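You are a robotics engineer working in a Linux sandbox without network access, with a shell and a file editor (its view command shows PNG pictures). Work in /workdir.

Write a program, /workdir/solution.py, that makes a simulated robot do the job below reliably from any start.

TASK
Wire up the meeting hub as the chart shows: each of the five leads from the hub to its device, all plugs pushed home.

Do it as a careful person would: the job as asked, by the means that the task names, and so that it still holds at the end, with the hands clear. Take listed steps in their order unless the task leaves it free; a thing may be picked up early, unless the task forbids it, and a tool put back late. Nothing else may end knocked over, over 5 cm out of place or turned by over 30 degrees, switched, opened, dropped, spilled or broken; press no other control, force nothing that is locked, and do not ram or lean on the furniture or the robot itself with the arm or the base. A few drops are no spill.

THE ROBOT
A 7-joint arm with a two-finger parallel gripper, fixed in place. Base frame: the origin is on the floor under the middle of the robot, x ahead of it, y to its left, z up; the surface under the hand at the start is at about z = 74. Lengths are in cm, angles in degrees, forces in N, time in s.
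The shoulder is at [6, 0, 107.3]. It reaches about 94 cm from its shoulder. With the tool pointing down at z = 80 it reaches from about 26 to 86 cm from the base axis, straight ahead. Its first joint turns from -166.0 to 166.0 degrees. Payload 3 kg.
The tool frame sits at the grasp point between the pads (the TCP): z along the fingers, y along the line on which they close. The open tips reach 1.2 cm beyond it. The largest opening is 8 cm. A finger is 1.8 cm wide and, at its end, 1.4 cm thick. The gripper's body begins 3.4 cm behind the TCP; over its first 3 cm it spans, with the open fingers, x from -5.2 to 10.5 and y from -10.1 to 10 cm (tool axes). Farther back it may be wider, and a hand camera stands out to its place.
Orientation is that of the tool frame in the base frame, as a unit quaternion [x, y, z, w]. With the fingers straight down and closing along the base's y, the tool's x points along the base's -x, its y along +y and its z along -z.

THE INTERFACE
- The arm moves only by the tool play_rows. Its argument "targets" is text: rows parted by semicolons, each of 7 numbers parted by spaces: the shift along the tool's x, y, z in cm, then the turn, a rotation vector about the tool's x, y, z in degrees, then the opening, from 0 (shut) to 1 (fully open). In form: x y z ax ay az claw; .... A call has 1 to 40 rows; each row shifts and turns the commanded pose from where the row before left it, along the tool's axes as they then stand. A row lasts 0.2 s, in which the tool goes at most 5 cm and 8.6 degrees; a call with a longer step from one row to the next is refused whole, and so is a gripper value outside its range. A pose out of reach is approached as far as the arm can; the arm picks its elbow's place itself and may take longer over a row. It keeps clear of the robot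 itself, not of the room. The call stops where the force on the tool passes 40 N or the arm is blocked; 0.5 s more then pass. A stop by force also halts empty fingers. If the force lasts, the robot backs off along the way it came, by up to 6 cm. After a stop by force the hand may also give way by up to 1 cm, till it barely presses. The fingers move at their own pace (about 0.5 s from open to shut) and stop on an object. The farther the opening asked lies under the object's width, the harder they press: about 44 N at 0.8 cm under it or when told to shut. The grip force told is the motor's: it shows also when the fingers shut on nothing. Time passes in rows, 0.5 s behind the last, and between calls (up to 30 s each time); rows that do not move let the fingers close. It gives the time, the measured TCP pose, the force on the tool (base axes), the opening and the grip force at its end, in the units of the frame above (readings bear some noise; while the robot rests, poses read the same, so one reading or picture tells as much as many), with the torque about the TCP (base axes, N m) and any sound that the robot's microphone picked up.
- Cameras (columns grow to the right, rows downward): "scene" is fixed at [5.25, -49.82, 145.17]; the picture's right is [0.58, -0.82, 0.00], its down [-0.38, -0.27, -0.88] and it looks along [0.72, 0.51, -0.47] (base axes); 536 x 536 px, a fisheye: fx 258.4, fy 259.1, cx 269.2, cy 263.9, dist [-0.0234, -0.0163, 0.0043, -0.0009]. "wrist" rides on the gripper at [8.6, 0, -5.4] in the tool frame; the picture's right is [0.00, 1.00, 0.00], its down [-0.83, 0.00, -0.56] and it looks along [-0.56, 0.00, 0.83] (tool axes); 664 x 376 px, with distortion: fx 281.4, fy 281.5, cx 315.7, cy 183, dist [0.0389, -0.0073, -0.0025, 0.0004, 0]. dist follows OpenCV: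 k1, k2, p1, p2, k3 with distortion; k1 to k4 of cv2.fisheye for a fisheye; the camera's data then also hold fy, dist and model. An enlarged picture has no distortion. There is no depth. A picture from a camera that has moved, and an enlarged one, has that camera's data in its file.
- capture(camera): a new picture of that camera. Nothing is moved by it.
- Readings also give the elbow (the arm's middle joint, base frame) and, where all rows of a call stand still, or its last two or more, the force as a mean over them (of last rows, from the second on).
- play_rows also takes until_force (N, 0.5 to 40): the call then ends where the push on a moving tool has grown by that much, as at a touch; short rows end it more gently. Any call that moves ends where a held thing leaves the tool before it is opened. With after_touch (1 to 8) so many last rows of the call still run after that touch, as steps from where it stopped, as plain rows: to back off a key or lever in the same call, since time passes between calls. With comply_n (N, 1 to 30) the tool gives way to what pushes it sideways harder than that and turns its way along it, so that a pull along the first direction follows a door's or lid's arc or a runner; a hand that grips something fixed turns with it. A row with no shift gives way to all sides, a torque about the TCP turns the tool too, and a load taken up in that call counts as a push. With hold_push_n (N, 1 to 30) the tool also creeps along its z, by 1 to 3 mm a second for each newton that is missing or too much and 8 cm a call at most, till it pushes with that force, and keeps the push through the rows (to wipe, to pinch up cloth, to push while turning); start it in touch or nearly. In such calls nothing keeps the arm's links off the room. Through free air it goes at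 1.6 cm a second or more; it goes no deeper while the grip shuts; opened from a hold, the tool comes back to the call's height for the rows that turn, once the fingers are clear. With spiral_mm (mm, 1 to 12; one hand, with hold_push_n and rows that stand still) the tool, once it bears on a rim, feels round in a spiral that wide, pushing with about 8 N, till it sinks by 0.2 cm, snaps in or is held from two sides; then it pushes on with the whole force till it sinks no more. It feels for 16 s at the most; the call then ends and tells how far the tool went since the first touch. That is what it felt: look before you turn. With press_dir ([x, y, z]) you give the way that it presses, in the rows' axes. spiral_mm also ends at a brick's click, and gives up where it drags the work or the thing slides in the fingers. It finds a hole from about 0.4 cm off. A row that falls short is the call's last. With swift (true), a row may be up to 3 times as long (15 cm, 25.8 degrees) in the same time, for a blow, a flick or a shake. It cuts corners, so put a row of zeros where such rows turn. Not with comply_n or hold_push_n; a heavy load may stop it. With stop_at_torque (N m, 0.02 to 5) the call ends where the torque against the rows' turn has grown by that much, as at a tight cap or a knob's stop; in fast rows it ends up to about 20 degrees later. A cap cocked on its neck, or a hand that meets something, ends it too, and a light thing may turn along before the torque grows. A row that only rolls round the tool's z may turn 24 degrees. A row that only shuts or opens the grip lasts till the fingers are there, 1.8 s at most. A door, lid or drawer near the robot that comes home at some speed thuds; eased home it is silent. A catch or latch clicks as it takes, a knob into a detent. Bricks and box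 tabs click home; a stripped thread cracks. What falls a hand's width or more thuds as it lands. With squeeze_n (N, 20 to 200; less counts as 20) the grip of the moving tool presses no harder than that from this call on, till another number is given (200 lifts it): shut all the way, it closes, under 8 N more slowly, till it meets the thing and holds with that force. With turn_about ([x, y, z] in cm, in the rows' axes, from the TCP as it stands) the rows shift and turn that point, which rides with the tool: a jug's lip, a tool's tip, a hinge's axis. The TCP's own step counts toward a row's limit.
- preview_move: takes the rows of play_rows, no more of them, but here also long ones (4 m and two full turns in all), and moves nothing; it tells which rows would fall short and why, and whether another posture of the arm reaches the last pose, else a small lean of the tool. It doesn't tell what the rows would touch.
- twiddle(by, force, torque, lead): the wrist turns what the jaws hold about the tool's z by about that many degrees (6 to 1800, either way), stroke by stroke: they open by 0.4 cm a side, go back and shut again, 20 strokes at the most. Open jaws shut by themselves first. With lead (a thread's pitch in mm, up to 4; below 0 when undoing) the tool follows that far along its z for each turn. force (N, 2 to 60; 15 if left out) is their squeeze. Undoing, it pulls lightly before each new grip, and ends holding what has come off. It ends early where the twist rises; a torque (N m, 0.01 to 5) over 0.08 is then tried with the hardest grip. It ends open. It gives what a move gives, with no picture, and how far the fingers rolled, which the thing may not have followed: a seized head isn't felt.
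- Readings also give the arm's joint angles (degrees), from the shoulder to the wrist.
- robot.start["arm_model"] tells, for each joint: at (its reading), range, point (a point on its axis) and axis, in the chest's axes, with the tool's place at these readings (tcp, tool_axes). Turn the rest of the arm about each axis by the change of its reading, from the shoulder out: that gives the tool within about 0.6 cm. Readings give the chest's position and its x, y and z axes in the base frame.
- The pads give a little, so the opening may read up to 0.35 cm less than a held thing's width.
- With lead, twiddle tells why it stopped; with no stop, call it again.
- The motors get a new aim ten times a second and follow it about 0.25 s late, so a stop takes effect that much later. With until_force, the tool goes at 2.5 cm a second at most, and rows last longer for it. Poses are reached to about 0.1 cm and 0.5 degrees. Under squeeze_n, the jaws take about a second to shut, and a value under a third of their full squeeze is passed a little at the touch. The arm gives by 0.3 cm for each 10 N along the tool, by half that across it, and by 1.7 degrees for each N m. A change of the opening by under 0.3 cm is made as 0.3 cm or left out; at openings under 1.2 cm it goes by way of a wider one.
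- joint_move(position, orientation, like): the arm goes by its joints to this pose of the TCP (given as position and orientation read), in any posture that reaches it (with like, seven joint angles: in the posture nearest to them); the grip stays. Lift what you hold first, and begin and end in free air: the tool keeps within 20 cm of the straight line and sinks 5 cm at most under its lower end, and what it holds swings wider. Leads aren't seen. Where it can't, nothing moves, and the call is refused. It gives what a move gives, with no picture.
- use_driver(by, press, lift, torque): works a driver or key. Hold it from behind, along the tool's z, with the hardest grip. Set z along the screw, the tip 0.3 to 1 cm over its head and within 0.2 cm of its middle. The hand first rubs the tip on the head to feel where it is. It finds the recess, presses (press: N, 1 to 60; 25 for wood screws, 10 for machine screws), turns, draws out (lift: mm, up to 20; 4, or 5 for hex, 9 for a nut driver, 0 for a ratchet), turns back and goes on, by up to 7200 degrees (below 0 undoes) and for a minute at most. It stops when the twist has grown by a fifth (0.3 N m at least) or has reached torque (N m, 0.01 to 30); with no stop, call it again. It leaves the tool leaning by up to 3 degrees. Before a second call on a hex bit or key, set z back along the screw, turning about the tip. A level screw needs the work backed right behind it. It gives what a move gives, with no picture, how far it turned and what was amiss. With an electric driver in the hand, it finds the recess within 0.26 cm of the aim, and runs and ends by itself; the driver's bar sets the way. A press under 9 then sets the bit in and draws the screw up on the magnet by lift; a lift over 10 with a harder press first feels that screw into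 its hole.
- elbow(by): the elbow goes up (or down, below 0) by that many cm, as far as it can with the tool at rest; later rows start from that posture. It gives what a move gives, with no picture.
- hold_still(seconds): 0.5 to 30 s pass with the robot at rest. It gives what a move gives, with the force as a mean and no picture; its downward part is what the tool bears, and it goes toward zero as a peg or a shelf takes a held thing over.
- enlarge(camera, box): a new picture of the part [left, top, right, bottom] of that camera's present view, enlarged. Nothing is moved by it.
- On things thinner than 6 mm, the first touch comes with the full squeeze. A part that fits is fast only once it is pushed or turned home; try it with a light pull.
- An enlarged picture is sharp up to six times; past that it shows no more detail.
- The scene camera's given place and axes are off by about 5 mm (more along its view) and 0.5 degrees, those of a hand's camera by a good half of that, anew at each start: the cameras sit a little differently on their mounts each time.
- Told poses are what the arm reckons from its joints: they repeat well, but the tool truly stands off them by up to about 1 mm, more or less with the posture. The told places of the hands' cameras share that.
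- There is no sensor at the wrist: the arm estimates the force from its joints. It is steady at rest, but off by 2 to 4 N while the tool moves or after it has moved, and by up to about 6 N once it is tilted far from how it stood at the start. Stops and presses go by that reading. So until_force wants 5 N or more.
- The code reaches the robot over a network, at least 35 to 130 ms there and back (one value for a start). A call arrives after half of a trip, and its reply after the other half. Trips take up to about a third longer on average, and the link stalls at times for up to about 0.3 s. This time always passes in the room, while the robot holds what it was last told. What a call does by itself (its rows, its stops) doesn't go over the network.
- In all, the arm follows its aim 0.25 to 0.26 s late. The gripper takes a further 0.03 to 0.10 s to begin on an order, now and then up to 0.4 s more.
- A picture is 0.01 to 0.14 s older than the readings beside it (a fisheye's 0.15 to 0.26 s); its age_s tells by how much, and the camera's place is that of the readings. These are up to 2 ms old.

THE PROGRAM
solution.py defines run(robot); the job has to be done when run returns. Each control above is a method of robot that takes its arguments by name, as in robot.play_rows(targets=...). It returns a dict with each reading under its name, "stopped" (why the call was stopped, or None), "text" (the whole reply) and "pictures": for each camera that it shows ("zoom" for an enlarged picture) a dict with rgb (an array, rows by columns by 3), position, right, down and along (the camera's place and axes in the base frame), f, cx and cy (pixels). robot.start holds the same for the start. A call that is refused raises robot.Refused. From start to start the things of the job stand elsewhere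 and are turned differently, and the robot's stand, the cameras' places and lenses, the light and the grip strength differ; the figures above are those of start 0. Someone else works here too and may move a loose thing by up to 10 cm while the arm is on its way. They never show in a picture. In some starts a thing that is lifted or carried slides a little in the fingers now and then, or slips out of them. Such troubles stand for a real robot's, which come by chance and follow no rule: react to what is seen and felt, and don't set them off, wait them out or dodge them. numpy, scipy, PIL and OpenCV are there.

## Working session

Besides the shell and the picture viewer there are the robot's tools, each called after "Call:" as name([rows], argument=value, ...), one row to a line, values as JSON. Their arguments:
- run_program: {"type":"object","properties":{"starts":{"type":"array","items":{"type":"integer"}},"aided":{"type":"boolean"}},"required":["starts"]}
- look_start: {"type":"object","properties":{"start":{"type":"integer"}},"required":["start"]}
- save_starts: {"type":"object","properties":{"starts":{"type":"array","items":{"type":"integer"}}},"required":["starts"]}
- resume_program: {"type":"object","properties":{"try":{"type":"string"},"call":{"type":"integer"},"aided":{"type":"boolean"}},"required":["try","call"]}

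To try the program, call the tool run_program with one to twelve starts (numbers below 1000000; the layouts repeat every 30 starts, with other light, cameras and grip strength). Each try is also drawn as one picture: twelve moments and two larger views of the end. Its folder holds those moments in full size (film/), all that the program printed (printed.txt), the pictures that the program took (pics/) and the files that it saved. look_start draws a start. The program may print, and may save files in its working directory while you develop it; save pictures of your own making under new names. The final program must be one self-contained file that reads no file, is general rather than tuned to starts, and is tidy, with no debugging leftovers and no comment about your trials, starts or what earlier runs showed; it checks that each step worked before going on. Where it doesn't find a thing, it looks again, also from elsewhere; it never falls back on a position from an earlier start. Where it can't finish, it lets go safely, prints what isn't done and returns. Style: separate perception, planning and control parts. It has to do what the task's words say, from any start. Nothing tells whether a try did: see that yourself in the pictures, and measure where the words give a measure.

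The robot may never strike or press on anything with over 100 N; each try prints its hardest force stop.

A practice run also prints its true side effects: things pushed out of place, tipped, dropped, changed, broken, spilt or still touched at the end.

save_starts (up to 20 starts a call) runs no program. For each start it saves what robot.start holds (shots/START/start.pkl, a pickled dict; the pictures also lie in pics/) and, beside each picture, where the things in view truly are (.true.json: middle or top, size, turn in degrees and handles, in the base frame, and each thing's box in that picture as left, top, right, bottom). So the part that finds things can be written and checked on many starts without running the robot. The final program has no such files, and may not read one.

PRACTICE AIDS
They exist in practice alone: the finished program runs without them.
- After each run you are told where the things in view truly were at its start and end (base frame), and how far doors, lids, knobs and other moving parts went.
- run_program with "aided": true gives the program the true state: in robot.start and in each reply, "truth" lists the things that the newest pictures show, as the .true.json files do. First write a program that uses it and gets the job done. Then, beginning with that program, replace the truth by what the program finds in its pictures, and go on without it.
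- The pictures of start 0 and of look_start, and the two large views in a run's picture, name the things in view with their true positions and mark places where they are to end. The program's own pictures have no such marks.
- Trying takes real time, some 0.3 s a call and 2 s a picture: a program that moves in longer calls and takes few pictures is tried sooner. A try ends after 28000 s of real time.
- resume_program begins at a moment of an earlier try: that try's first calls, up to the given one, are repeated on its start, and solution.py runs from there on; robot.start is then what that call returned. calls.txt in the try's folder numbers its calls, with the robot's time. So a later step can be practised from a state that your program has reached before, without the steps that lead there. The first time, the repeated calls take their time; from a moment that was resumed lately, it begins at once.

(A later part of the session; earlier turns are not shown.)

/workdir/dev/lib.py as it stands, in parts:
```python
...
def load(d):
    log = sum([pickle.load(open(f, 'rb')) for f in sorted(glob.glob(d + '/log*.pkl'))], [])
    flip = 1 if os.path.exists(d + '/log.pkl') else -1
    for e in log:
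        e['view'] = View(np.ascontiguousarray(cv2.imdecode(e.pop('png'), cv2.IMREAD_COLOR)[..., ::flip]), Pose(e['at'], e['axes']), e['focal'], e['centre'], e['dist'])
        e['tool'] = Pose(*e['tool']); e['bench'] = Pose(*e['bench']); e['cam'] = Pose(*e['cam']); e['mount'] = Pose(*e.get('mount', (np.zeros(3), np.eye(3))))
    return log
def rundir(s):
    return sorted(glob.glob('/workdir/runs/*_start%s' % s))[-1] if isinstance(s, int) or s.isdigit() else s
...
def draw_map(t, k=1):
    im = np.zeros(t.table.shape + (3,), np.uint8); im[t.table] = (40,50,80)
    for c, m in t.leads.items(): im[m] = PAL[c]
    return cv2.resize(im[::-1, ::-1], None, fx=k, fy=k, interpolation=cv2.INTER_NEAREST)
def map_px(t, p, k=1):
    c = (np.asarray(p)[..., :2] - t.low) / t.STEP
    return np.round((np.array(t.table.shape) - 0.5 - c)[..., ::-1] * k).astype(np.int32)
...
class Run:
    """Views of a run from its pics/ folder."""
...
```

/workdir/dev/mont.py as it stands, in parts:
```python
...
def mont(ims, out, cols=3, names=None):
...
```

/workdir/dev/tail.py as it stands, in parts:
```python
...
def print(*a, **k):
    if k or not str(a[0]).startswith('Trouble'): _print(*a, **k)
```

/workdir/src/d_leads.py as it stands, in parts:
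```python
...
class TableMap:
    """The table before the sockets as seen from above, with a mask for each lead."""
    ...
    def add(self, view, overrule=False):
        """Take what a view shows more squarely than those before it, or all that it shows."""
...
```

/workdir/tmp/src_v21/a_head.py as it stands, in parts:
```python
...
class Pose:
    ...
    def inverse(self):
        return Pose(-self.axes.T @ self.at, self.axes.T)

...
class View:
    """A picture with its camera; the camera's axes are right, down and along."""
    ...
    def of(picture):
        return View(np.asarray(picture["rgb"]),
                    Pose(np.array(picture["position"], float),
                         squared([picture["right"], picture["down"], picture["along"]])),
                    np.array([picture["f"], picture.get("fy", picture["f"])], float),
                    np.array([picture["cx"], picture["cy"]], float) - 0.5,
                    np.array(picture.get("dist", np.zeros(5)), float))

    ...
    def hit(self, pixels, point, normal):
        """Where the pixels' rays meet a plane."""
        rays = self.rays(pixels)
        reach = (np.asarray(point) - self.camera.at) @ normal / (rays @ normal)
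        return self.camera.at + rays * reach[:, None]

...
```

Call:
run_program(starts=[3003,3004,3007,3009,3010,3011,3019,3005,3002,3006,3022,3013])

```text
start 3003: the program ran to its end; ended at 786 s after 528 calls; force stops 0; side effects: none; picture: runs/025_start3003/film.png
truly, at the start (base frame, cm): green lead middle [16.9, 45.9, 74.3]; green plug middle [26.2, 57.8, 74.6], turned -57.0 degrees; green plug middle [32.4, 47.6, 74.6], turned -59.0 degrees; red lead middle [0.9, 62.9, 74.3]; red plug middle [5.0, 77.5, 74.6], turned -37.0 degrees; red plug middle [13.8, 70.9, 74.6], turned -37.0 degrees; orange lead middle [38.4, 33.0, 74.3]; orange plug middle [45.6, 46.3, 74.6], turned -50.0 degrees; orange plug middle [52.7, 38.0, 74.6], turned -50.0 degrees; white lead middle [24.8, 35.8, 74.3]; white plug middle [26.7, 49.6, 74.5], turned -39.0 degrees; white plug middle [38.0, 45.0, 74.5], turned -34.0 degrees; yellow lead middle [44.0, 12.7, 74.2]; yellow plug middle [49.3, 26.9, 74.6], turned -41.0 degrees; yellow plug middle [57.5, 19.6, 74.6], turned -41.0 degrees
truly, at the end (base frame, cm): green lead middle [15.7, 61.4, 75.5]; green plug middle [34.0, 60.6, 77.2], turned -46.0 degrees; red lead middle [20.8, 55.9, 75.2]; red plug middle [24.3, 70.3, 77.2], turned -45.0 degrees; orange lead middle [39.9, 36.4, 75.3]; orange plug middle [54.0, 40.6, 77.2], turned -45.0 degrees; white lead middle [42.4, 34.0, 75.4]; white plug middle [43.1, 51.1, 77.2], turned -45.0 degrees; white plug middle [61.1, 33.1, 77.2], turned -49.0 degrees; yellow lead middle [49.7, 28.4, 75.6]; yellow plug middle [46.4, 48.1, 77.2], turned -45.0 degrees; yellow plug middle [69.3, 25.2, 77.2], turned -45.0 degrees; sticky note pad middle [82.9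, 41.9, 74.5], turned -41.0 degrees; sticky note pad middle [90.6, 34.1, 74.5], turned -52.0 degrees; sticky note pad middle [89.9, 48.9, 74.5], turned -48.0 degrees; sticky note pad middle [97.7, 41.2, 74.5], turned -39.0 degrees
Trouble with the yellow lead at the hub: stopped in row 3: the force on the tool changed by as much as was asked
All ten plugs are home.

start 3004: the program ran to its end; ended at 805 s after 549 calls; force stops 0; side effects: none; picture: runs/025_start3004/film.png
truly, at the start (base frame, cm): green lead middle [39.0, 30.3, 74.3]; green plug middle [51.0, 39.6, 74.6], turned -74.0 degrees; green plug middle [54.1, 29.1, 74.6], turned -74.0 degrees; red lead middle [32.6, 43.2, 74.3]; red plug middle [47.4, 46.4, 74.6], turned -99.0 degrees; red plug middle [45.7, 35.6, 74.6], turned -100.0 degrees; orange lead middle [38.5, -3.3, 74.3]; orange plug middle [52.4, 3.2, 74.6], turned -86.0 degrees; orange plug middle [52.8, -7.8, 74.6], turned -85.0 degrees; white lead middle [40.0, 6.9, 74.3]; white plug middle [54.3, 7.5, 74.5], turned -104.0 degrees; white plug middle [51.7, -3.2, 74.5], turned -104.0 degrees; yellow lead middle [33.7, -14.8, 74.4]; yellow plug middle [42.9, -2.8, 74.6], turned -62.0 degrees; yellow plug middle [48.5, -12.2, 74.6], turned -58.0 degrees
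truly, at the end (base frame, cm): green lead middle [44.4, 38.2, 75.4]; red lead middle [43.4, 27.4, 75.2]; orange lead middle [43.9, 2.7, 75.2]; orange plug middle [56.9, 15.0, 77.2], turned -90.0 degrees; orange plug middle [56.8, -4.5, 77.2], turned -90.0 degrees; white lead middle [44.0, -1.2, 75.6]; white plug middle [56.6, 10.5, 77.2], turned -89.0 degrees; white plug middle [56.6, -15.0, 77.2], turned -91.0 degrees; yellow lead middle [45.2, -10.2, 75.4]; yellow plug middle [56.8, 6.2, 77.2], turned -89.0 degrees; yellow plug middle [56.8, -26.2, 77.2], turned -91.0 degrees; sticky note pad middle [78.2, -24.0, 74.5], turned -86.0 degrees; sticky note pad middle [78.2, -35.0, 74.5], turned -97.0 degrees; sticky note pad middle [88.2, -24.0, 74.5], turned -93.0 degrees; sticky note pad middle [88.2, -35.0, 74.5], turned -84.0 degrees
All ten plugs are home.

start 3007: the program ran to its end; ended at 738 s after 502 calls; force stops 0; side effects: none; picture: runs/025_start3007/film.png
truly, at the start (base frame, cm): green lead middle [45.2, 39.8, 74.3]; green plug middle [59.8, 43.8, 74.6], turned -96.0 degrees; green plug middle [58.6, 32.9, 74.6], turned -96.0 degrees; red lead middle [38.1, 46.4, 74.3]; red plug middle [51.9, 40.3, 74.6], turned -93.0 degrees; orange lead middle [41.2, 16.7, 74.3]; orange plug middle [56.0, 20.6, 74.6], turned -98.0 degrees; orange plug middle [54.5, 9.8, 74.6], turned -99.0 degrees; white lead middle [45.7, 26.4, 74.3]; white plug middle [60.7, 26.5, 74.5], turned -112.0 degrees; white plug middle [56.5, 16.2, 74.5], turned -108.0 degrees; yellow lead middle [39.5, 4.0, 74.3]; yellow plug middle [54.3, 1.0, 74.6], turned -119.0 degrees; yellow plug middle [48.4, -7.9, 74.6], turned -125.0 degrees
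truly, at the end (base frame, cm): green lead middle [54.4, 43.2, 75.4]; red lead middle [53.3, 32.8, 75.2]; orange lead middle [53.3, 10.8, 75.3]; orange plug middle [66.9, 0.5, 77.2], turned -90.0 degrees; white lead middle [54.3, 1.5, 75.5]; white plug middle [66.5, 15.4, 77.2], turned -85.0 degrees; white plug middle [66.6, -10.0, 77.2], turned -92.0 degrees; yellow lead middle [55.3, -5.0, 75.3]; yellow plug middle [66.8, 11.2, 77.2], turned -90.0 degrees; yellow plug middle [66.8, -21.2, 77.2], turned -90.0 degrees; sticky note pad middle [88.2, -19.0, 74.5], turned -86.0 degrees; sticky note pad middle [88.2, -30.0, 74.5], turned -97.0 degrees; sticky note pad middle [98.2, -19.0, 74.5], turned -93.0 degrees; sticky note pad middle [98.2, -30.0, 74.5], turned -84.0 degrees
Trouble with the orange lead at its device: stopped in row 2: the force on the tool changed by as much as was asked
All ten plugs are home.

start 3009: the program ran to its end; ended at 876 s after 561 calls; force stops 1, the hardest at 40 N; side effects: none; picture: runs/025_start3009/film.png
truly, at the start (base frame, cm): green lead middle [35.0, 26.4, 74.3]; green plug middle [48.9, 32.3, 74.6], turned -89.0 degrees; green plug middle [49.2, 21.3, 74.6], turned -89.0 degrees; red lead middle [26.9, 36.0, 74.1]; red plug middle [41.4, 40.3, 74.6], turned -95.0 degrees; red plug middle [40.5, 29.3, 74.6], turned -95.0 degrees; orange lead middle [37.1, -1.7, 74.3]; orange plug middle [48.1, 8.9, 74.6], turned -66.0 degrees; orange plug middle [52.2, -1.6, 74.6], turned -69.0 degrees; white lead middle [34.8, 11.4, 74.3]; white plug middle [50.4, 13.6, 74.5], turned -104.0 degrees; white plug middle [45.7, 1.8, 74.5], turned -103.0 degrees; yellow lead middle [35.1, -22.3, 74.3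]; yellow plug middle [50.2, -21.9, 74.6], turned -110.0 degrees; yellow plug middle [46.5, -32.2, 74.6], turned -109.0 degrees; wiring chart middle [83.7, -1.6, 87.3], turned -89.0 degrees
truly, at the end (base frame, cm): green lead middle [44.4, 33.1, 75.3]; red lead middle [43.1, 22.9, 75.4]; orange lead middle [43.3, -0.3, 75.3]; orange plug middle [56.8, -9.5, 77.2], turned -90.0 degrees; white lead middle [43.9, -6.8, 75.6]; white plug middle [56.6, 5.6, 77.2], turned -90.0 degrees; white plug middle [56.6, -20.0, 77.2], turned -92.0 degrees; yellow lead middle [45.2, -15.0, 75.4]; yellow plug middle [56.8, 1.2, 77.2], turned -90.0 degrees; yellow plug middle [56.8, -31.2, 77.2], turned -91.0 degrees; sticky note pad middle [78.2, -29.0, 74.5], turned -86.0 degrees; sticky note pad middle [78.2, -40.0, 74.5], turned -97.0 degrees; sticky note pad middle [88.2, -29.0, 74.5], turned -93.0 degrees; sticky note pad middle [88.2, -40.0, 74.5], turned -84.0 degrees; wiring chart middle [83.7, -1.6, 87.3], turned -89.0 degrees
Trouble with the red lead at its device: the fingers closed to 0.0 cm, not on what was meant
All ten plugs are home.

start 3010: the program ran to its end; ended at 743 s after 479 calls; force stops 0; side effects: none; picture: runs/025_start3010/film.png
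truly, at the start (base frame, cm): green lead middle [39.7, 37.6, 74.4]; green plug middle [55.0, 37.3, 74.6], turned -113.0 degrees; green plug middle [50.7, 27.8, 74.6], turned -110.0 degrees; red lead middle [38.8, 41.5, 74.3]; orange lead middle [39.5, -1.2, 74.3]; orange plug middle [54.1, 2.8, 74.6], turned -96.0 degrees; orange plug middle [52.9, -8.2, 74.6], turned -96.0 degrees; white lead middle [40.7, 15.0, 74.2]; white plug middle [54.8, 19.8, 74.5], turned -93.0 degrees; white plug middle [54.2, 8.8, 74.5], turned -93.0 degrees; yellow lead middle [31.0, -8.5, 74.0]; yellow plug middle [45.6, -5.5, 74.6], turned -100.0 degrees; yellow plug middle [43.9, -16.4, 74.6], turned -99.0 degrees
truly, at the end (base frame, cm): green lead middle [49.6, 36.9, 75.3]; green plug middle [61.9, 23.8, 77.2], turned -90.0 degrees; red lead middle [48.9, 31.2, 75.4]; red plug middle [61.9, 37.5, 77.2], turned -90.0 degrees; red plug middle [61.9, 19.4, 77.2], turned -91.0 degrees; orange lead middle [48.7, 3.5, 75.2]; orange plug middle [61.9, 15.0, 77.2], turned -90.0 degrees; orange plug middle [61.8, -4.5, 77.2], turned -90.0 degrees; white lead middle [49.1, -0.9, 75.4]; white plug middle [61.6, 10.6, 77.2], turned -90.0 degrees; white plug middle [61.6, -15.0, 77.2], turned -92.0 degrees; yellow lead middle [50.2, -10.1, 75.5]; yellow plug middle [61.8, 6.2, 77.2], turned -91.0 degrees; yellow plug middle [61.8, -26.2, 77.2], turned -92.0 degrees; sticky note pad middle [83.2, -24.0, 74.5], turned -86.0 degrees; sticky note pad middle [83.2, -35.0, 74.5], turned -97.0 degrees
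All ten plugs are home.

start 3011: the program ran to its end; ended at 859 s after 593 calls; force stops 0; side effects: none; picture: runs/025_start3011/film.png
truly, at the start (base frame, cm): green lead middle [26.1, 45.9, 74.3]; green plug middle [30.9, 60.3, 74.6], turned -40.0 degrees; green plug middle [39.4, 53.3, 74.6], turned -40.0 degrees; red lead middle [12.6, 52.6, 74.3]; red plug middle [10.3, 67.5, 74.6], turned -12.0 degrees; red plug middle [21.0, 65.2, 74.6], turned -12.0 degrees; orange lead middle [52.8, 20.1, 74.3]; orange plug middle [54.3, 35.2, 74.6], turned -27.0 degrees; orange plug middle [64.1, 30.3, 74.6], turned -27.0 degrees; white lead middle [35.9, 31.1, 74.2]; white plug middle [38.0, 45.8, 74.5], turned -30.0 degrees; white plug middle [47.6, 40.4, 74.5], turned -30.0 degrees; yellow lead middle [53.0, 11.6, 74.4]; yellow plug middle [64.4, 21.5, 74.7], turned -68.0 degrees; yellow plug middle [68.1, 11.2, 74.6], turned -71.0 degrees
truly, at the end (base frame, cm): green lead middle [22.1, 55.0, 75.3]; green plug middle [20.8, 73.8, 77.2], turned -45.0 degrees; green plug middle [41.1, 53.5, 77.2], turned -45.0 degrees; red lead middle [28.8, 46.6, 75.2]; red plug middle [31.4, 63.2, 77.2], turned -45.0 degrees; red plug middle [44.2, 50.4, 77.2], turned -45.0 degrees; orange lead middle [44.8, 30.7, 75.3]; orange plug middle [47.3, 47.3, 77.2], turned -45.0 degrees; orange plug middle [61.1, 33.5, 77.2], turned -45.0 degrees; white lead middle [50.5, 25.9, 75.4]; white plug middle [50.2, 44.0, 77.2], turned -45.0 degrees; white plug middle [68.3, 25.9, 77.2], turned -45.0 degrees; yellow lead middle [56.6, 21.5, 75.3]; yellow plug middle [53.4, 41.0, 77.2], turned -45.0 degrees; yellow plug middle [76.4, 18.2, 77.2], turned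 -46.0 degrees; sticky note pad middle [89.9, 34.8, 74.5], turned -41.0 degrees
All ten plugs are home.

start 3019: the program ran to its end; ended at 4985 s after 2737 calls; force stops 1, the hardest at 40 N; side effects: none; picture: runs/025_start3019/film.png
truly, at the start (base frame, cm): green lead middle [36.5, 25.5, 74.3]; green plug middle [51.4, 22.9, 74.6], turned -121.0 degrees; green plug middle [45.8, 13.4, 74.6], turned -120.0 degrees; red lead middle [44.3, 28.4, 74.5]; red plug middle [60.2, 28.5, 74.6], turned -60.0 degrees; orange lead middle [42.1, -10.8, 74.3]; orange plug middle [55.5, -3.7, 74.6], turned -84.0 degrees; orange plug middle [56.7, -14.7, 74.6], turned -84.0 degrees; white lead middle [40.3, 14.9, 74.2]; white plug middle [54.8, 17.6, 74.5], turned -102.0 degrees; white plug middle [53.0, 6.7, 74.5], turned -101.0 degrees; yellow lead middle [40.1, -29.9, 74.3]; yellow plug middle [55.2, -28.6, 74.6], turned -106.0 degrees; yellow plug middle [52.1, -39.1, 74.6], turned -106.0 degrees
truly, at the end (base frame, cm): green lead middle [41.8, 26.3, 75.0]; green plug middle [56.8, 37.5, 77.2], turned -90.0 degrees; green plug middle [52.3, 14.8, 74.9], turned -99.0 degrees; red lead middle [44.1, 12.2, 75.4]; red plug middle [56.9, 22.5, 77.2], turned -90.0 degrees; red plug middle [56.8, 4.3, 77.2], turned -89.0 degrees; orange lead middle [43.4, -9.7, 75.0]; orange plug middle [56.8, 0.0, 77.2], turned -90.0 degrees; orange plug middle [56.9, -19.5, 77.2], turned -90.0 degrees; white lead middle [47.2, -12.0, 75.8]; white plug middle [56.6, -4.3, 77.2], turned -92.0 degrees; white plug middle [56.6, -30.0, 77.2], turned -91.0 degrees; yellow lead middle [45.1, -25.1, 75.3]; yellow plug middle [56.8, -8.9, 77.2], turned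 -88.0 degrees; yellow plug middle [56.8, -41.2, 77.2], turned -91.0 degrees; wiring chart middle [83.3, -6.8, 87.3], turned -92.0 degrees
: the plug sits askew in the fingers
Trouble with the green lead at the hub: the plug sits askew in the fingers
Trouble with the green lead at the hub: the plug sits askew in the fingers
Trouble with the green lead at the hub: the plug is not seen as it should sit in the fingers
Trouble with the green lead at the hub: the plug sits askew in the fingers
Trouble with the green lead at the hub: the plug sits askew in the fingers
Trouble with the green lead at the hub: the plug is not seen as it should sit in the fingers
Trouble with the green lead at the hub: the plug sits askew in the fingers
Trouble with the green lead at the hub: the plug is not seen as it should sit in the fingers
Trouble with the green lead at the hub: the plug sits askew in the fingers
Trouble with the green lead at the hub: the plug is not seen as it should sit in the fingers
Trouble with the green lead at the hub: the plug is not seen as it should sit in the fingers
Trouble with the green lead at the hub: the plug sits askew in the fingers
Trouble with the green lead at the hub: the plug sits askew in the fingers
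Trouble with the green lead at the hub: the plug is not seen as it should sit in the fingers
Trouble with the green lead at the hub: the plug is not seen as it should sit in the fingers
Trouble with the green lead at the hub: the plug sits askew in the fingers
Trouble with the green lead at the hub: the plug did not go home
Trouble with the green lead at the hub: the plug sits askew in the fingers
Trouble with the green lead at the hub: the plug is not seen as it should sit in the fingers
Trouble with the green lead at the hub: the plug is not seen as it should sit in the fingers
Trouble with the green lead at the hub: the plug sits askew in the fingers
Trouble with the green lead at the hub: the plug is not seen as it should sit in the fingers
Trouble with the green lead at the hub: the plug did not go home
Trouble with the green lead at the hub: the plug is not seen as it should sit in the fingers
Trouble with the green lead at the hub: the plug is not seen as it should sit in the fingers
Trouble with the green lead at the hub: the plug did not go home
Trouble with the green lead at the hub: the plug did not go home
Trouble with the green lead at the hub: the plug sits askew in the fingers
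Trouble with the green lead at the hub: the plug sits askew in the fingers
Trouble with the green lead at the hub: the plug sits askew in the fingers
Not done: the green lead at the hub.

start 3005: the program ran to its end; ended at 780 s after 502 calls; force stops 0; side effects: none; picture: runs/025_start3005/film.png
truly, at the start (base frame, cm): green lead middle [44.6, 39.6, 74.4]; green plug middle [59.8, 42.8, 74.6], turned -96.0 degrees; green plug middle [57.3, 32.2, 74.6], turned -98.0 degrees; red lead middle [31.3, 46.5, 74.0]; red plug middle [42.5, 56.3, 74.6], turned -69.0 degrees; red plug middle [46.6, 46.1, 74.6], turned -72.0 degrees; orange lead middle [41.2, 0.1, 74.3]; orange plug middle [51.3, 11.4, 74.6], turned -63.0 degrees; orange plug middle [56.3, 1.6, 74.6], turned -63.0 degrees; white lead middle [40.2, 28.6, 74.3]; white plug middle [54.2, 27.9, 74.5], turned -120.0 degrees; white plug middle [51.1, 17.3, 74.5], turned -114.0 degrees; yellow lead middle [38.4, -16.1, 74.3]; yellow plug middle [51.4, -8.4, 74.6], turned -81.0 degrees; yellow plug middle [53.1, -19.2, 74.6], turned -81.0 degrees
truly, at the end (base frame, cm): green lead middle [49.9, 41.2, 75.4]; red lead middle [48.4, 35.2, 75.4]; orange lead middle [48.4, 9.7, 75.1]; orange plug middle [61.9, 0.5, 77.2], turned -90.0 degrees; white lead middle [48.9, 2.6, 75.5]; white plug middle [61.5, 15.6, 77.2], turned -90.0 degrees; white plug middle [61.6, -10.0, 77.2], turned -90.0 degrees; yellow lead middle [50.2, -5.0, 75.4]; yellow plug middle [61.8, 11.2, 77.2], turned -90.0 degrees; yellow plug middle [61.8, -21.2, 77.2], turned -91.0 degrees; sticky note pad middle [83.2, -19.0, 74.5], turned -86.0 degrees; sticky note pad middle [83.2, -30.0, 74.5], turned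 -97.0 degrees; sticky note pad middle [93.2, -19.0, 74.5], turned -93.0 degrees; sticky note pad middle [93.2, -30.0, 74.5], turned -84.0 degrees
All ten plugs are home.

start 3002: the program ran to its end; ended at 929 s after 618 calls; force stops 0; side effects: none; picture: runs/025_start3002/film.png
truly, at the start (base frame, cm): green lead middle [49.0, 11.5, 74.3]; green plug middle [63.0, 17.4, 74.6], turned -88.0 degrees; green plug middle [63.2, 6.4, 74.6], turned -89.0 degrees; red lead middle [43.0, 33.0, 74.3]; red plug middle [58.1, 31.7, 74.6], turned -116.0 degrees; red plug middle [53.3, 21.8, 74.6], turned -117.0 degrees; orange lead middle [37.0, -7.5, 74.1]; orange plug middle [48.6, 2.1, 74.6], turned -72.0 degrees; orange plug middle [52.1, -8.3, 74.6], turned -72.0 degrees; white lead middle [51.6, 17.9, 74.2]; white plug middle [66.1, 21.2, 74.5], turned -99.0 degrees; white plug middle [64.4, 10.4, 74.5], turned -99.0 degrees; yellow lead middle [44.3, -29.2, 74.3]; yellow plug middle [57.7, -22.3, 74.6], turned -84.0 degrees; yellow plug middle [58.8, -33.3, 74.6], turned -84.0 degrees
truly, at the end (base frame, cm): green lead middle [54.4, 28.2, 75.3]; red lead middle [55.4, 13.5, 75.4]; orange lead middle [53.3, -5.2, 75.2]; orange plug middle [66.8, -14.5, 77.2], turned -90.0 degrees; white lead middle [55.2, -8.9, 75.6]; white plug middle [66.6, 0.6, 77.2], turned -90.0 degrees; white plug middle [66.6, -25.0, 77.2], turned -90.0 degrees; yellow lead middle [55.3, -20.3, 75.4]; yellow plug middle [66.8, -3.8, 77.2], turned -90.0 degrees; yellow plug middle [66.8, -36.2, 77.2], turned -90.0 degrees; sticky note pad middle [88.2, -34.0, 74.5], turned -86.0 degrees; sticky note pad middle [88.2, -45.0, 74.5], turned -97.0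 degrees; sticky note pad middle [98.2, -34.0, 74.5], turned -93.0 degrees; sticky note pad middle [98.2, -45.0, 74.5], turned -84.0 degrees
Trouble with the yellow lead at the hub: the plug is not seen as it should sit in the fingers
All ten plugs are home.

start 3006: the program ran to its end; ended at 872 s after 573 calls; force stops 0; side effects: none; picture: runs/025_start3006/film.png
truly, at the start (base frame, cm): green lead middle [38.5, 36.4, 74.3]; green plug middle [53.6, 35.5, 74.6], turned -115.0 degrees; green plug middle [49.0, 25.5, 74.6], turned -115.0 degrees; red lead middle [43.5, 54.4, 74.3]; red plug middle [58.2, 58.2, 74.6], turned -97.0 degrees; red plug middle [56.9, 47.3, 74.6], turned -97.0 degrees; orange lead middle [31.5, 9.4, 74.0]; orange plug middle [45.4, 15.3, 74.6], turned -88.0 degrees; orange plug middle [45.7, 4.4, 74.6], turned -88.0 degrees; white lead middle [42.0, 8.3, 74.4]; white plug middle [51.1, 19.6, 74.5], turned -60.0 degrees; white plug middle [56.6, 10.1, 74.5], turned -60.0 degrees; yellow lead middle [32.6, -13.4, 74.1]; yellow plug middle [41.9, -1.5, 74.6], turned -60.0 degrees; yellow plug middle [47.5, -11.0, 74.6], turned -60.0 degrees
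truly, at the end (base frame, cm): green lead middle [49.5, 38.4, 75.3]; red lead middle [48.1, 28.4, 75.4]; orange lead middle [48.3, 5.7, 75.5]; orange plug middle [61.9, -4.5, 77.2], turned -90.0 degrees; white lead middle [49.0, -2.7, 75.4]; white plug middle [61.6, 10.6, 77.2], turned -89.0 degrees; white plug middle [61.6, -15.0, 77.2], turned -90.0 degrees; yellow lead middle [50.5, -10.6, 75.5]; yellow plug middle [61.8, 6.2, 77.2], turned -89.0 degrees; yellow plug middle [61.8, -26.2, 77.2], turned -90.0 degrees; sticky note pad middle [83.2, -24.0, 74.5], turned -86.0 degrees; sticky note pad middle [83.2, -35.0, 74.5], turned -97.0 degrees; sticky note pad middle [93.2, -24.0, 74.5], turned -93.0 degrees; sticky note pad middle [93.2, -35.0, 74.5], turned -84.0 degrees
All ten plugs are home.

start 3022: the program ran to its end; ended at 905 s after 605 calls; force stops 0; side effects: none; picture: runs/025_start3022/film.png
truly, at the start (base frame, cm): green lead middle [10.6, 51.8, 74.3]; green plug middle [16.7, 65.6, 74.6], turned -45.0 degrees; green plug middle [24.5, 57.9, 74.6], turned -45.0 degrees; red lead middle [7.7, 58.8, 74.3]; red plug middle [16.3, 71.3, 74.6], turned -56.0 degrees; red plug middle [22.5, 62.2, 74.6], turned -56.0 degrees; orange lead middle [47.2, 31.3, 74.3]; orange plug middle [50.2, 44.7, 74.6], turned -28.0 degrees; white lead middle [28.1, 36.3, 74.2]; white plug middle [29.0, 51.2, 74.5], turned -25.0 degrees; white plug middle [39.0, 46.5, 74.5], turned -25.0 degrees; yellow lead middle [31.4, 12.5, 74.0]; yellow plug middle [39.2, 25.5, 74.6], turned -52.0 degrees; yellow plug middle [45.9, 16.7, 74.6], turned -52.0 degrees
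truly, at the end (base frame, cm): green lead middle [12.5, 57.7, 75.5]; green plug middle [10.2, 77.3, 77.2], turned -44.0 degrees; green plug middle [30.5, 57.1, 77.2], turned -45.0 degrees; red lead middle [16.4, 52.6, 75.3]; red plug middle [20.8, 66.7, 77.2], turned -45.0 degrees; red plug middle [33.6, 54.0, 77.2], turned -45.0 degrees; orange lead middle [33.7, 35.3, 75.2]; orange plug middle [36.7, 50.8, 77.2], turned -45.0 degrees; orange plug middle [50.5, 37.0, 77.2], turned -45.0 degrees; white lead middle [40.3, 29.0, 75.5]; white plug middle [39.6, 47.4, 77.3], turned -45.0 degrees; white plug middle [57.7, 29.4, 77.2], turned -45.0 degrees; yellow lead middle [46.1, 24.9, 75.6]; yellow plug middle [42.9, 44.6, 77.2], turned -44.0 degrees; yellow plug middle [65.8, 21.7, 77.2], turned -45.0 degrees; sticky note pad middle [79.3, 38.3, 74.5], turned -41.0 degrees
All ten plugs are home.

start 3013: the program ran to its end; ended at 873 s after 575 calls; force stops 0; side effects: none; picture: runs/025_start3013/film.png
truly, at the start (base frame, cm): green lead middle [26.5, 38.8, 74.3]; red lead middle [16.2, 60.4, 74.3]; orange lead middle [49.3, 27.5, 74.3]; orange plug middle [52.3, 41.6, 74.6], turned -27.0 degrees; orange plug middle [62.1, 36.6, 74.6], turned -27.0 degrees; white lead middle [34.2, 43.5, 74.2]; yellow lead middle [40.4, 17.0, 73.9]; yellow plug middle [46.6, 30.8, 74.6], turned -46.0 degrees; yellow plug middle [54.3, 22.9, 74.6], turned -46.0 degrees
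truly, at the end (base frame, cm): green lead middle [22.1, 62.0, 75.1]; red lead middle [27.5, 55.6, 75.0]; orange lead middle [45.0, 37.8, 75.0]; orange plug middle [61.1, 40.6, 77.2], turned -45.0 degrees; white lead middle [50.0, 33.5, 75.5]; white plug middle [50.3, 51.1, 77.2], turned -45.0 degrees; white plug middle [68.3, 33.0, 77.2], turned -46.0 degrees; yellow lead middle [56.9, 28.3, 75.5]; yellow plug middle [53.5, 48.1, 77.2], turned -45.0 degrees; yellow plug middle [76.4, 25.2, 77.2], turned -46.0 degrees; sticky note pad middle [89.9, 41.9, 74.5], turned -41.0 degrees; sticky note pad middle [97.7, 34.1, 74.5], turned -52.0 degrees; sticky note pad middle [97.0, 48.9, 74.5], turned -48.0 degrees; sticky note pad middle [104.8, 41.2, 74.5], turned -39.0 degrees
Trouble with the white lead at the hub: the fingers came down on something
Trouble with the red lead at the hub: the fingers came down on something
All ten plugs are home.
```

```bash
cd /workdir; d=runs/025_start3019; head -14 $d/printed.txt; ls $d $d/film; ls $d/pics/*.png | wc -l; cat dev/pm.py dev/mont.py; grep -v -E "^[0-9]+ [0-9.]+ s [a-z_]+$" $d/calls.txt runs/025_start3009/calls.txt | head; du -sh runs; df -h /workdir | tail -1
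```

```text
Trouble with the white lead at its device: a pose was not reached
Trouble with the green lead at the hub: the plug sits askew in the fingers
Trouble with the green lead at the hub: the plug sits askew in the fingers
Trouble with the green lead at the hub: the plug sits askew in the fingers
Trouble with the green lead at the hub: the plug sits askew in the fingers
Trouble with the green lead at the hub: the plug is not seen as it should sit in the fingers
Trouble with the green lead at the hub: the plug sits askew in the fingers
Trouble with the green lead at the hub: the plug sits askew in the fingers
Trouble with the green lead at the hub: the plug is not seen as it should sit in the fingers
Trouble with the green lead at the hub: the plug sits askew in the fingers
Trouble with the green lead at the hub: the plug is not seen as it should sit in the fingers
Trouble with the green lead at the hub: the plug sits askew in the fingers
Trouble with the green lead at the hub: the plug is not seen as it should sit in the fingers
Trouble with the green lead at the hub: the plug is not seen as it should sit in the fingers
runs/025_start3019:
calls.txt
film
film.png
pics
printed.txt
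solution.py

runs/025_start3019/film:
00_0s.png
01_109s.png
02_226s.png
03_538s.png
04_833s.png
05_1263s.png
06_1734s.png
07_2489s.png
08_2908s.png
09_3582s.png
10_4193s.png
11_4985s.png
591
# pm.py "start:call,call start:call" cols scale
from lib import *
ims=[];names=[]; sc=float(sys.argv[3])
for part in sys.argv[1].split():
    s,cs=part.split(':'); r=Run(s)
    for c in map(int,cs.split(',')):
        ims.append(cv2.resize(r.view(c).rgb[::-1,::-1],None,fx=sc,fy=sc,interpolation=cv2.INTER_AREA)); names.append('%s@%d'%(s,r.before(c)))
mont(ims,'/workdir/tmp/m.png',int(sys.argv[2]),names)
import sys, pickle, cv2, numpy as np
def mont(ims, out, cols=3, names=None):
    H = max(i.shape[0] for i in ims); W = max(i.shape[1] for i in ims)
    rows = (len(ims)+cols-1)//cols
    m = np.zeros((rows*H, cols*W, 3), np.uint8)
    for k, im in enumerate(ims):
        im = np.ascontiguousarray(im).copy()
        if names: cv2.putText(im, str(names[k]), (5, 18), 0, 0.55, (255, 255, 0), 1, cv2.LINE_AA)
        m[k//cols*H:k//cols*H+im.shape[0], k%cols*W:k%cols*W+im.shape[1]] = im
    cv2.imwrite(out, m[..., ::-1])
if __name__ == '__main__':
    log = pickle.load(open(sys.argv[1]+'/log.pkl', 'rb'))
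    idx = eval(sys.argv[2]) if len(sys.argv) > 2 else range(len(log))
    cols = int(sys.argv[3]) if len(sys.argv) > 3 else 3
    mont([log[i]['rgb'] if 'scene' in log[i]['name'] else log[i]['rgb'][::-1, ::-1] for i in idx], 'tmp/m.png', cols, ['%d %s' % (i, log[i]['name']) for i in idx])
4.3G	runs
/dev/vda        252G  5.8G   76G   8% /
```

View /workdir/runs/025_start3019/film.png

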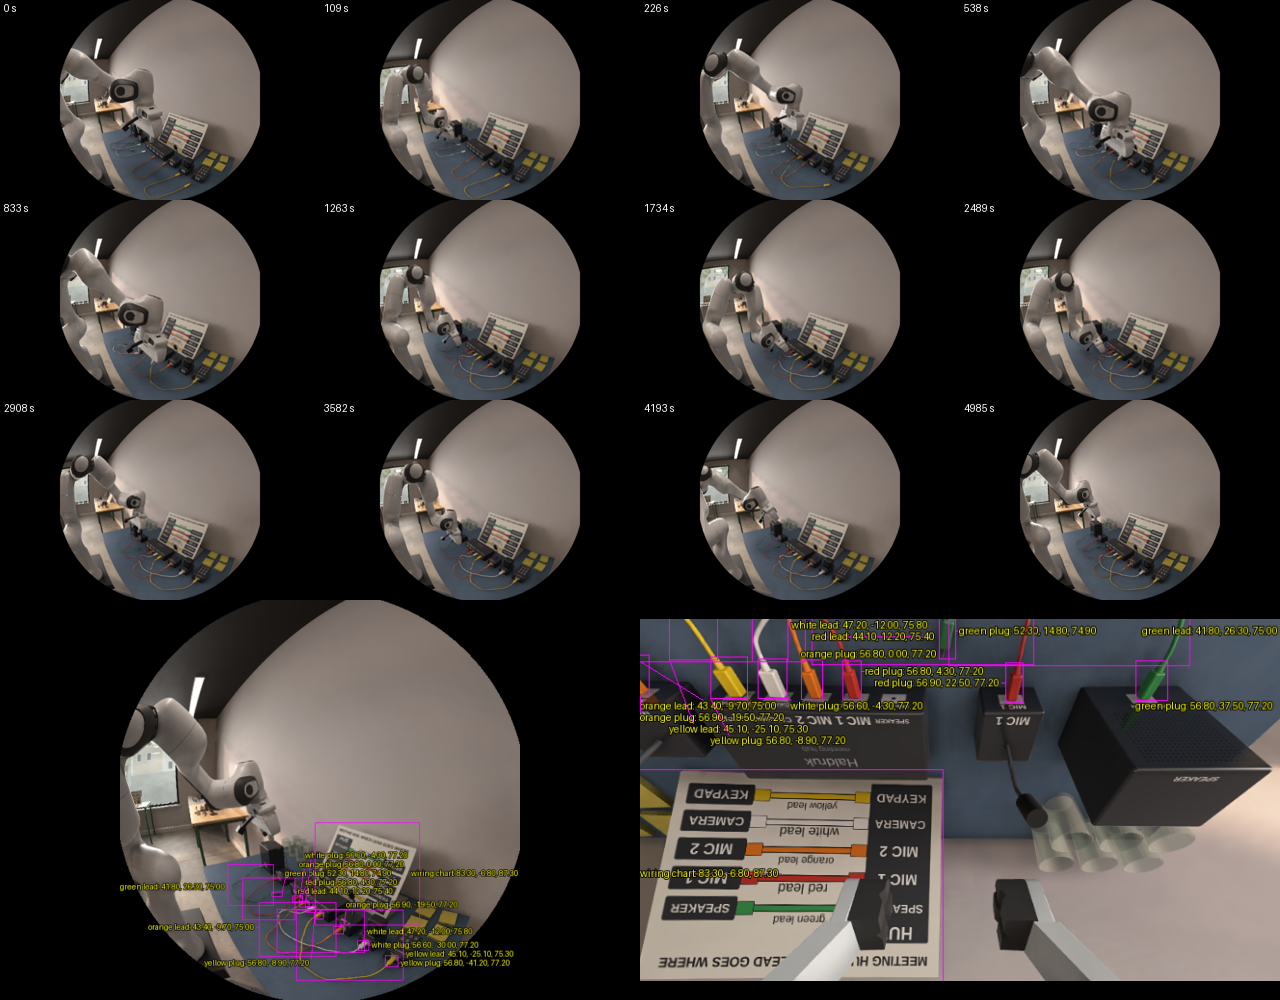

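```bash
cd /workdir/dev; cat > v1.py <<'EOF'
# v1.py rundir "numbers" cols scale : pictures by file number, with call and time
import sys,glob,os,cv2,numpy as np
from mont import mont
d=sorted(glob.glob('/workdir/runs/*_start'+sys.argv[1]))[-1]
files=sorted(glob.glob(d+'/pics/*.png'),key=lambda f:int(os.path.basename(f).split('_')[0]))[2:]
calls=[l.split() for l in open(d+'/calls.txt') if l.split()[-1] in('capture','enlarge')]
if len(sys.argv)<3: print(len(files),len(calls),' '.join('%d:%s'%(i,c[0]) for i,c in enumerate(calls[:260]) if c[-1]=='enlarge' and calls[i-1][-1]=='capture')); sys.exit()
idx=list(eval(sys.argv[2])); h=int(sys.argv[4]); ims=[]
for i in idx:
    im=cv2.imread(files[i])[::-1,::-1,::-1]; k=h/max(im.shape[:2]); ims.append(cv2.resize(im,None,fx=k,fy=k,interpolation=cv2.INTER_AREA))
mont(ims,'/workdir/tmp/m.png',int(sys.argv[3]),['%d c%s %ss'%(i,*calls[i][:2]) for i in idx])
EOF
python v1.py 3019
```

```text
589 589 28:61 34:78 40:104 49:146 58:188 67:231 73:258 82:295 91:336 100:382 106:411 115:454 121:481 127:510 133:537 142:575 148:599 154:627 163:676 169:699 178:737 187:776 204:858 221:935 230:983 244:1045 253:1084
```

```bash
cd /workdir/dev; python v1.py 3019 "[91,100,106,115,121,127,133,142,148,154,163,169,178,187,188,189,191,192,204,205,206,221,222,223,230,231,232,244]" 7 250
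```

```text
(no output)
```

View /workdir/tmp/m.png

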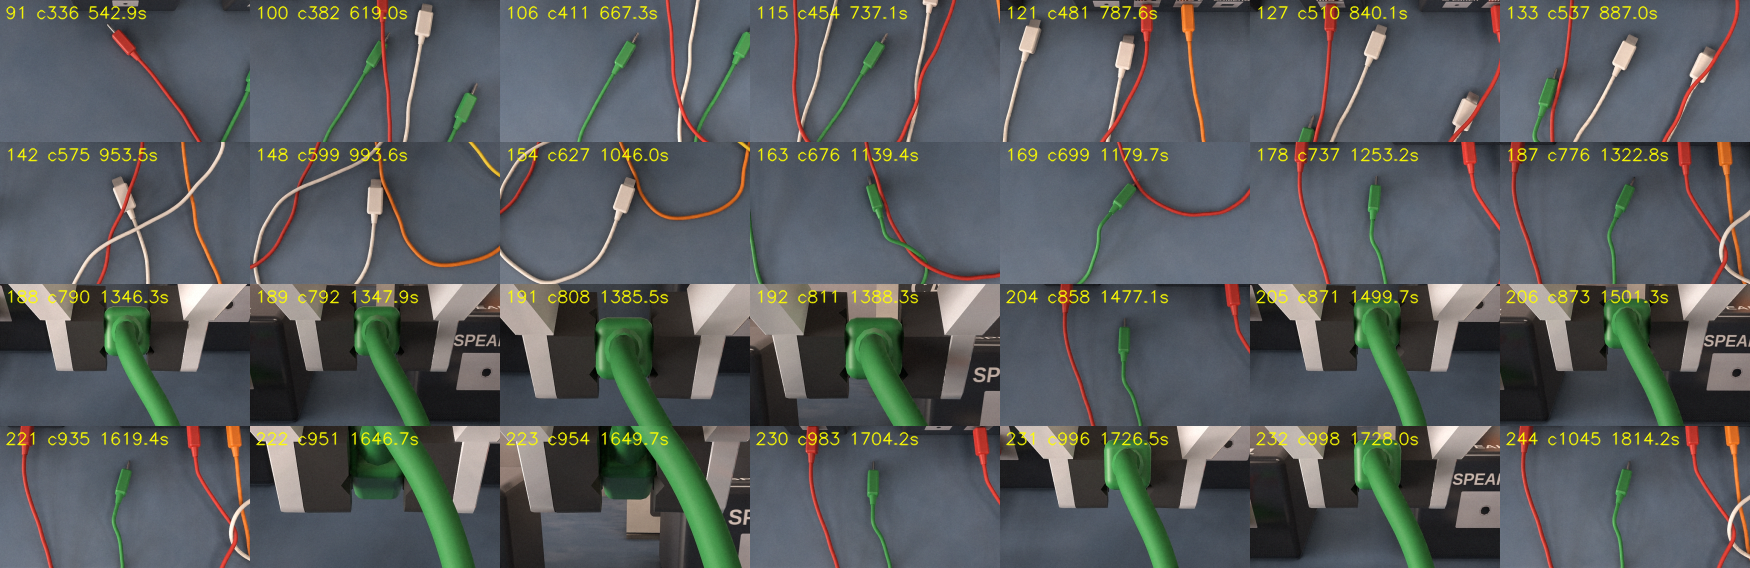

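```bash
cd /workdir/dev; cat > v2.py <<'EOF'
# v2.py start twin "rounds" scale : survey maps of a run without notes; twin is a recorded run of that layout
from lib import *
d=rundir(sys.argv[1]); twin=Run(sorted(glob.glob('/workdir/runs/0[12]*_start%s'%sys.argv[2]))[0]); sc=float(sys.argv[4])
files=sorted(glob.glob(d+'/pics/*.png'),key=lambda f:int(os.path.basename(f).split('_')[0]))[2:]
calls=[l.split() for l in open(d+'/calls.txt') if l.split()[-1] in('capture','enlarge')]
close=[i for i,c in enumerate(calls) if c[-1]=='enlarge' and all(k[-1]=='capture' for k in calls[i-4:i]) and i>5]
def view(i):
    p=json.load(open(files[i][:-3]+'json')); p['rgb']=np.ascontiguousarray(cv2.imread(files[i])[...,::-1]); v=View.of(p); return replace(v,camera=twin.bench.inverse()@v.camera)
if __name__=='__main__':
    ims=[];names=[]
    for k in eval(sys.argv[3]):
        if k>=len(close): break
        i=close[k]; t=TableMap(-60,63,[])
        for n in range(i-5,i): t.add(view(n))
        v=view(i); p=v.hit([np.array(v.rgb.shape[1::-1])/2],0*Z,Z)[0]+X
        im=np.ascontiguousarray(draw_map(t)); cv2.circle(im,tuple(map(int,map_px(t,p))),30,(255,0,255),2)
        ims.append(cv2.resize(im[:,150:1080],None,fx=sc,fy=sc,interpolation=cv2.INTER_AREA)); names.append('c'+calls[i][0])
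    mont(ims,'/workdir/tmp/m.png',int(1700/(930*sc)),names)
EOF
timeout 300 python v2.py 3019 319 "range(5,20)" 0.6
```

```text
(no output)
```

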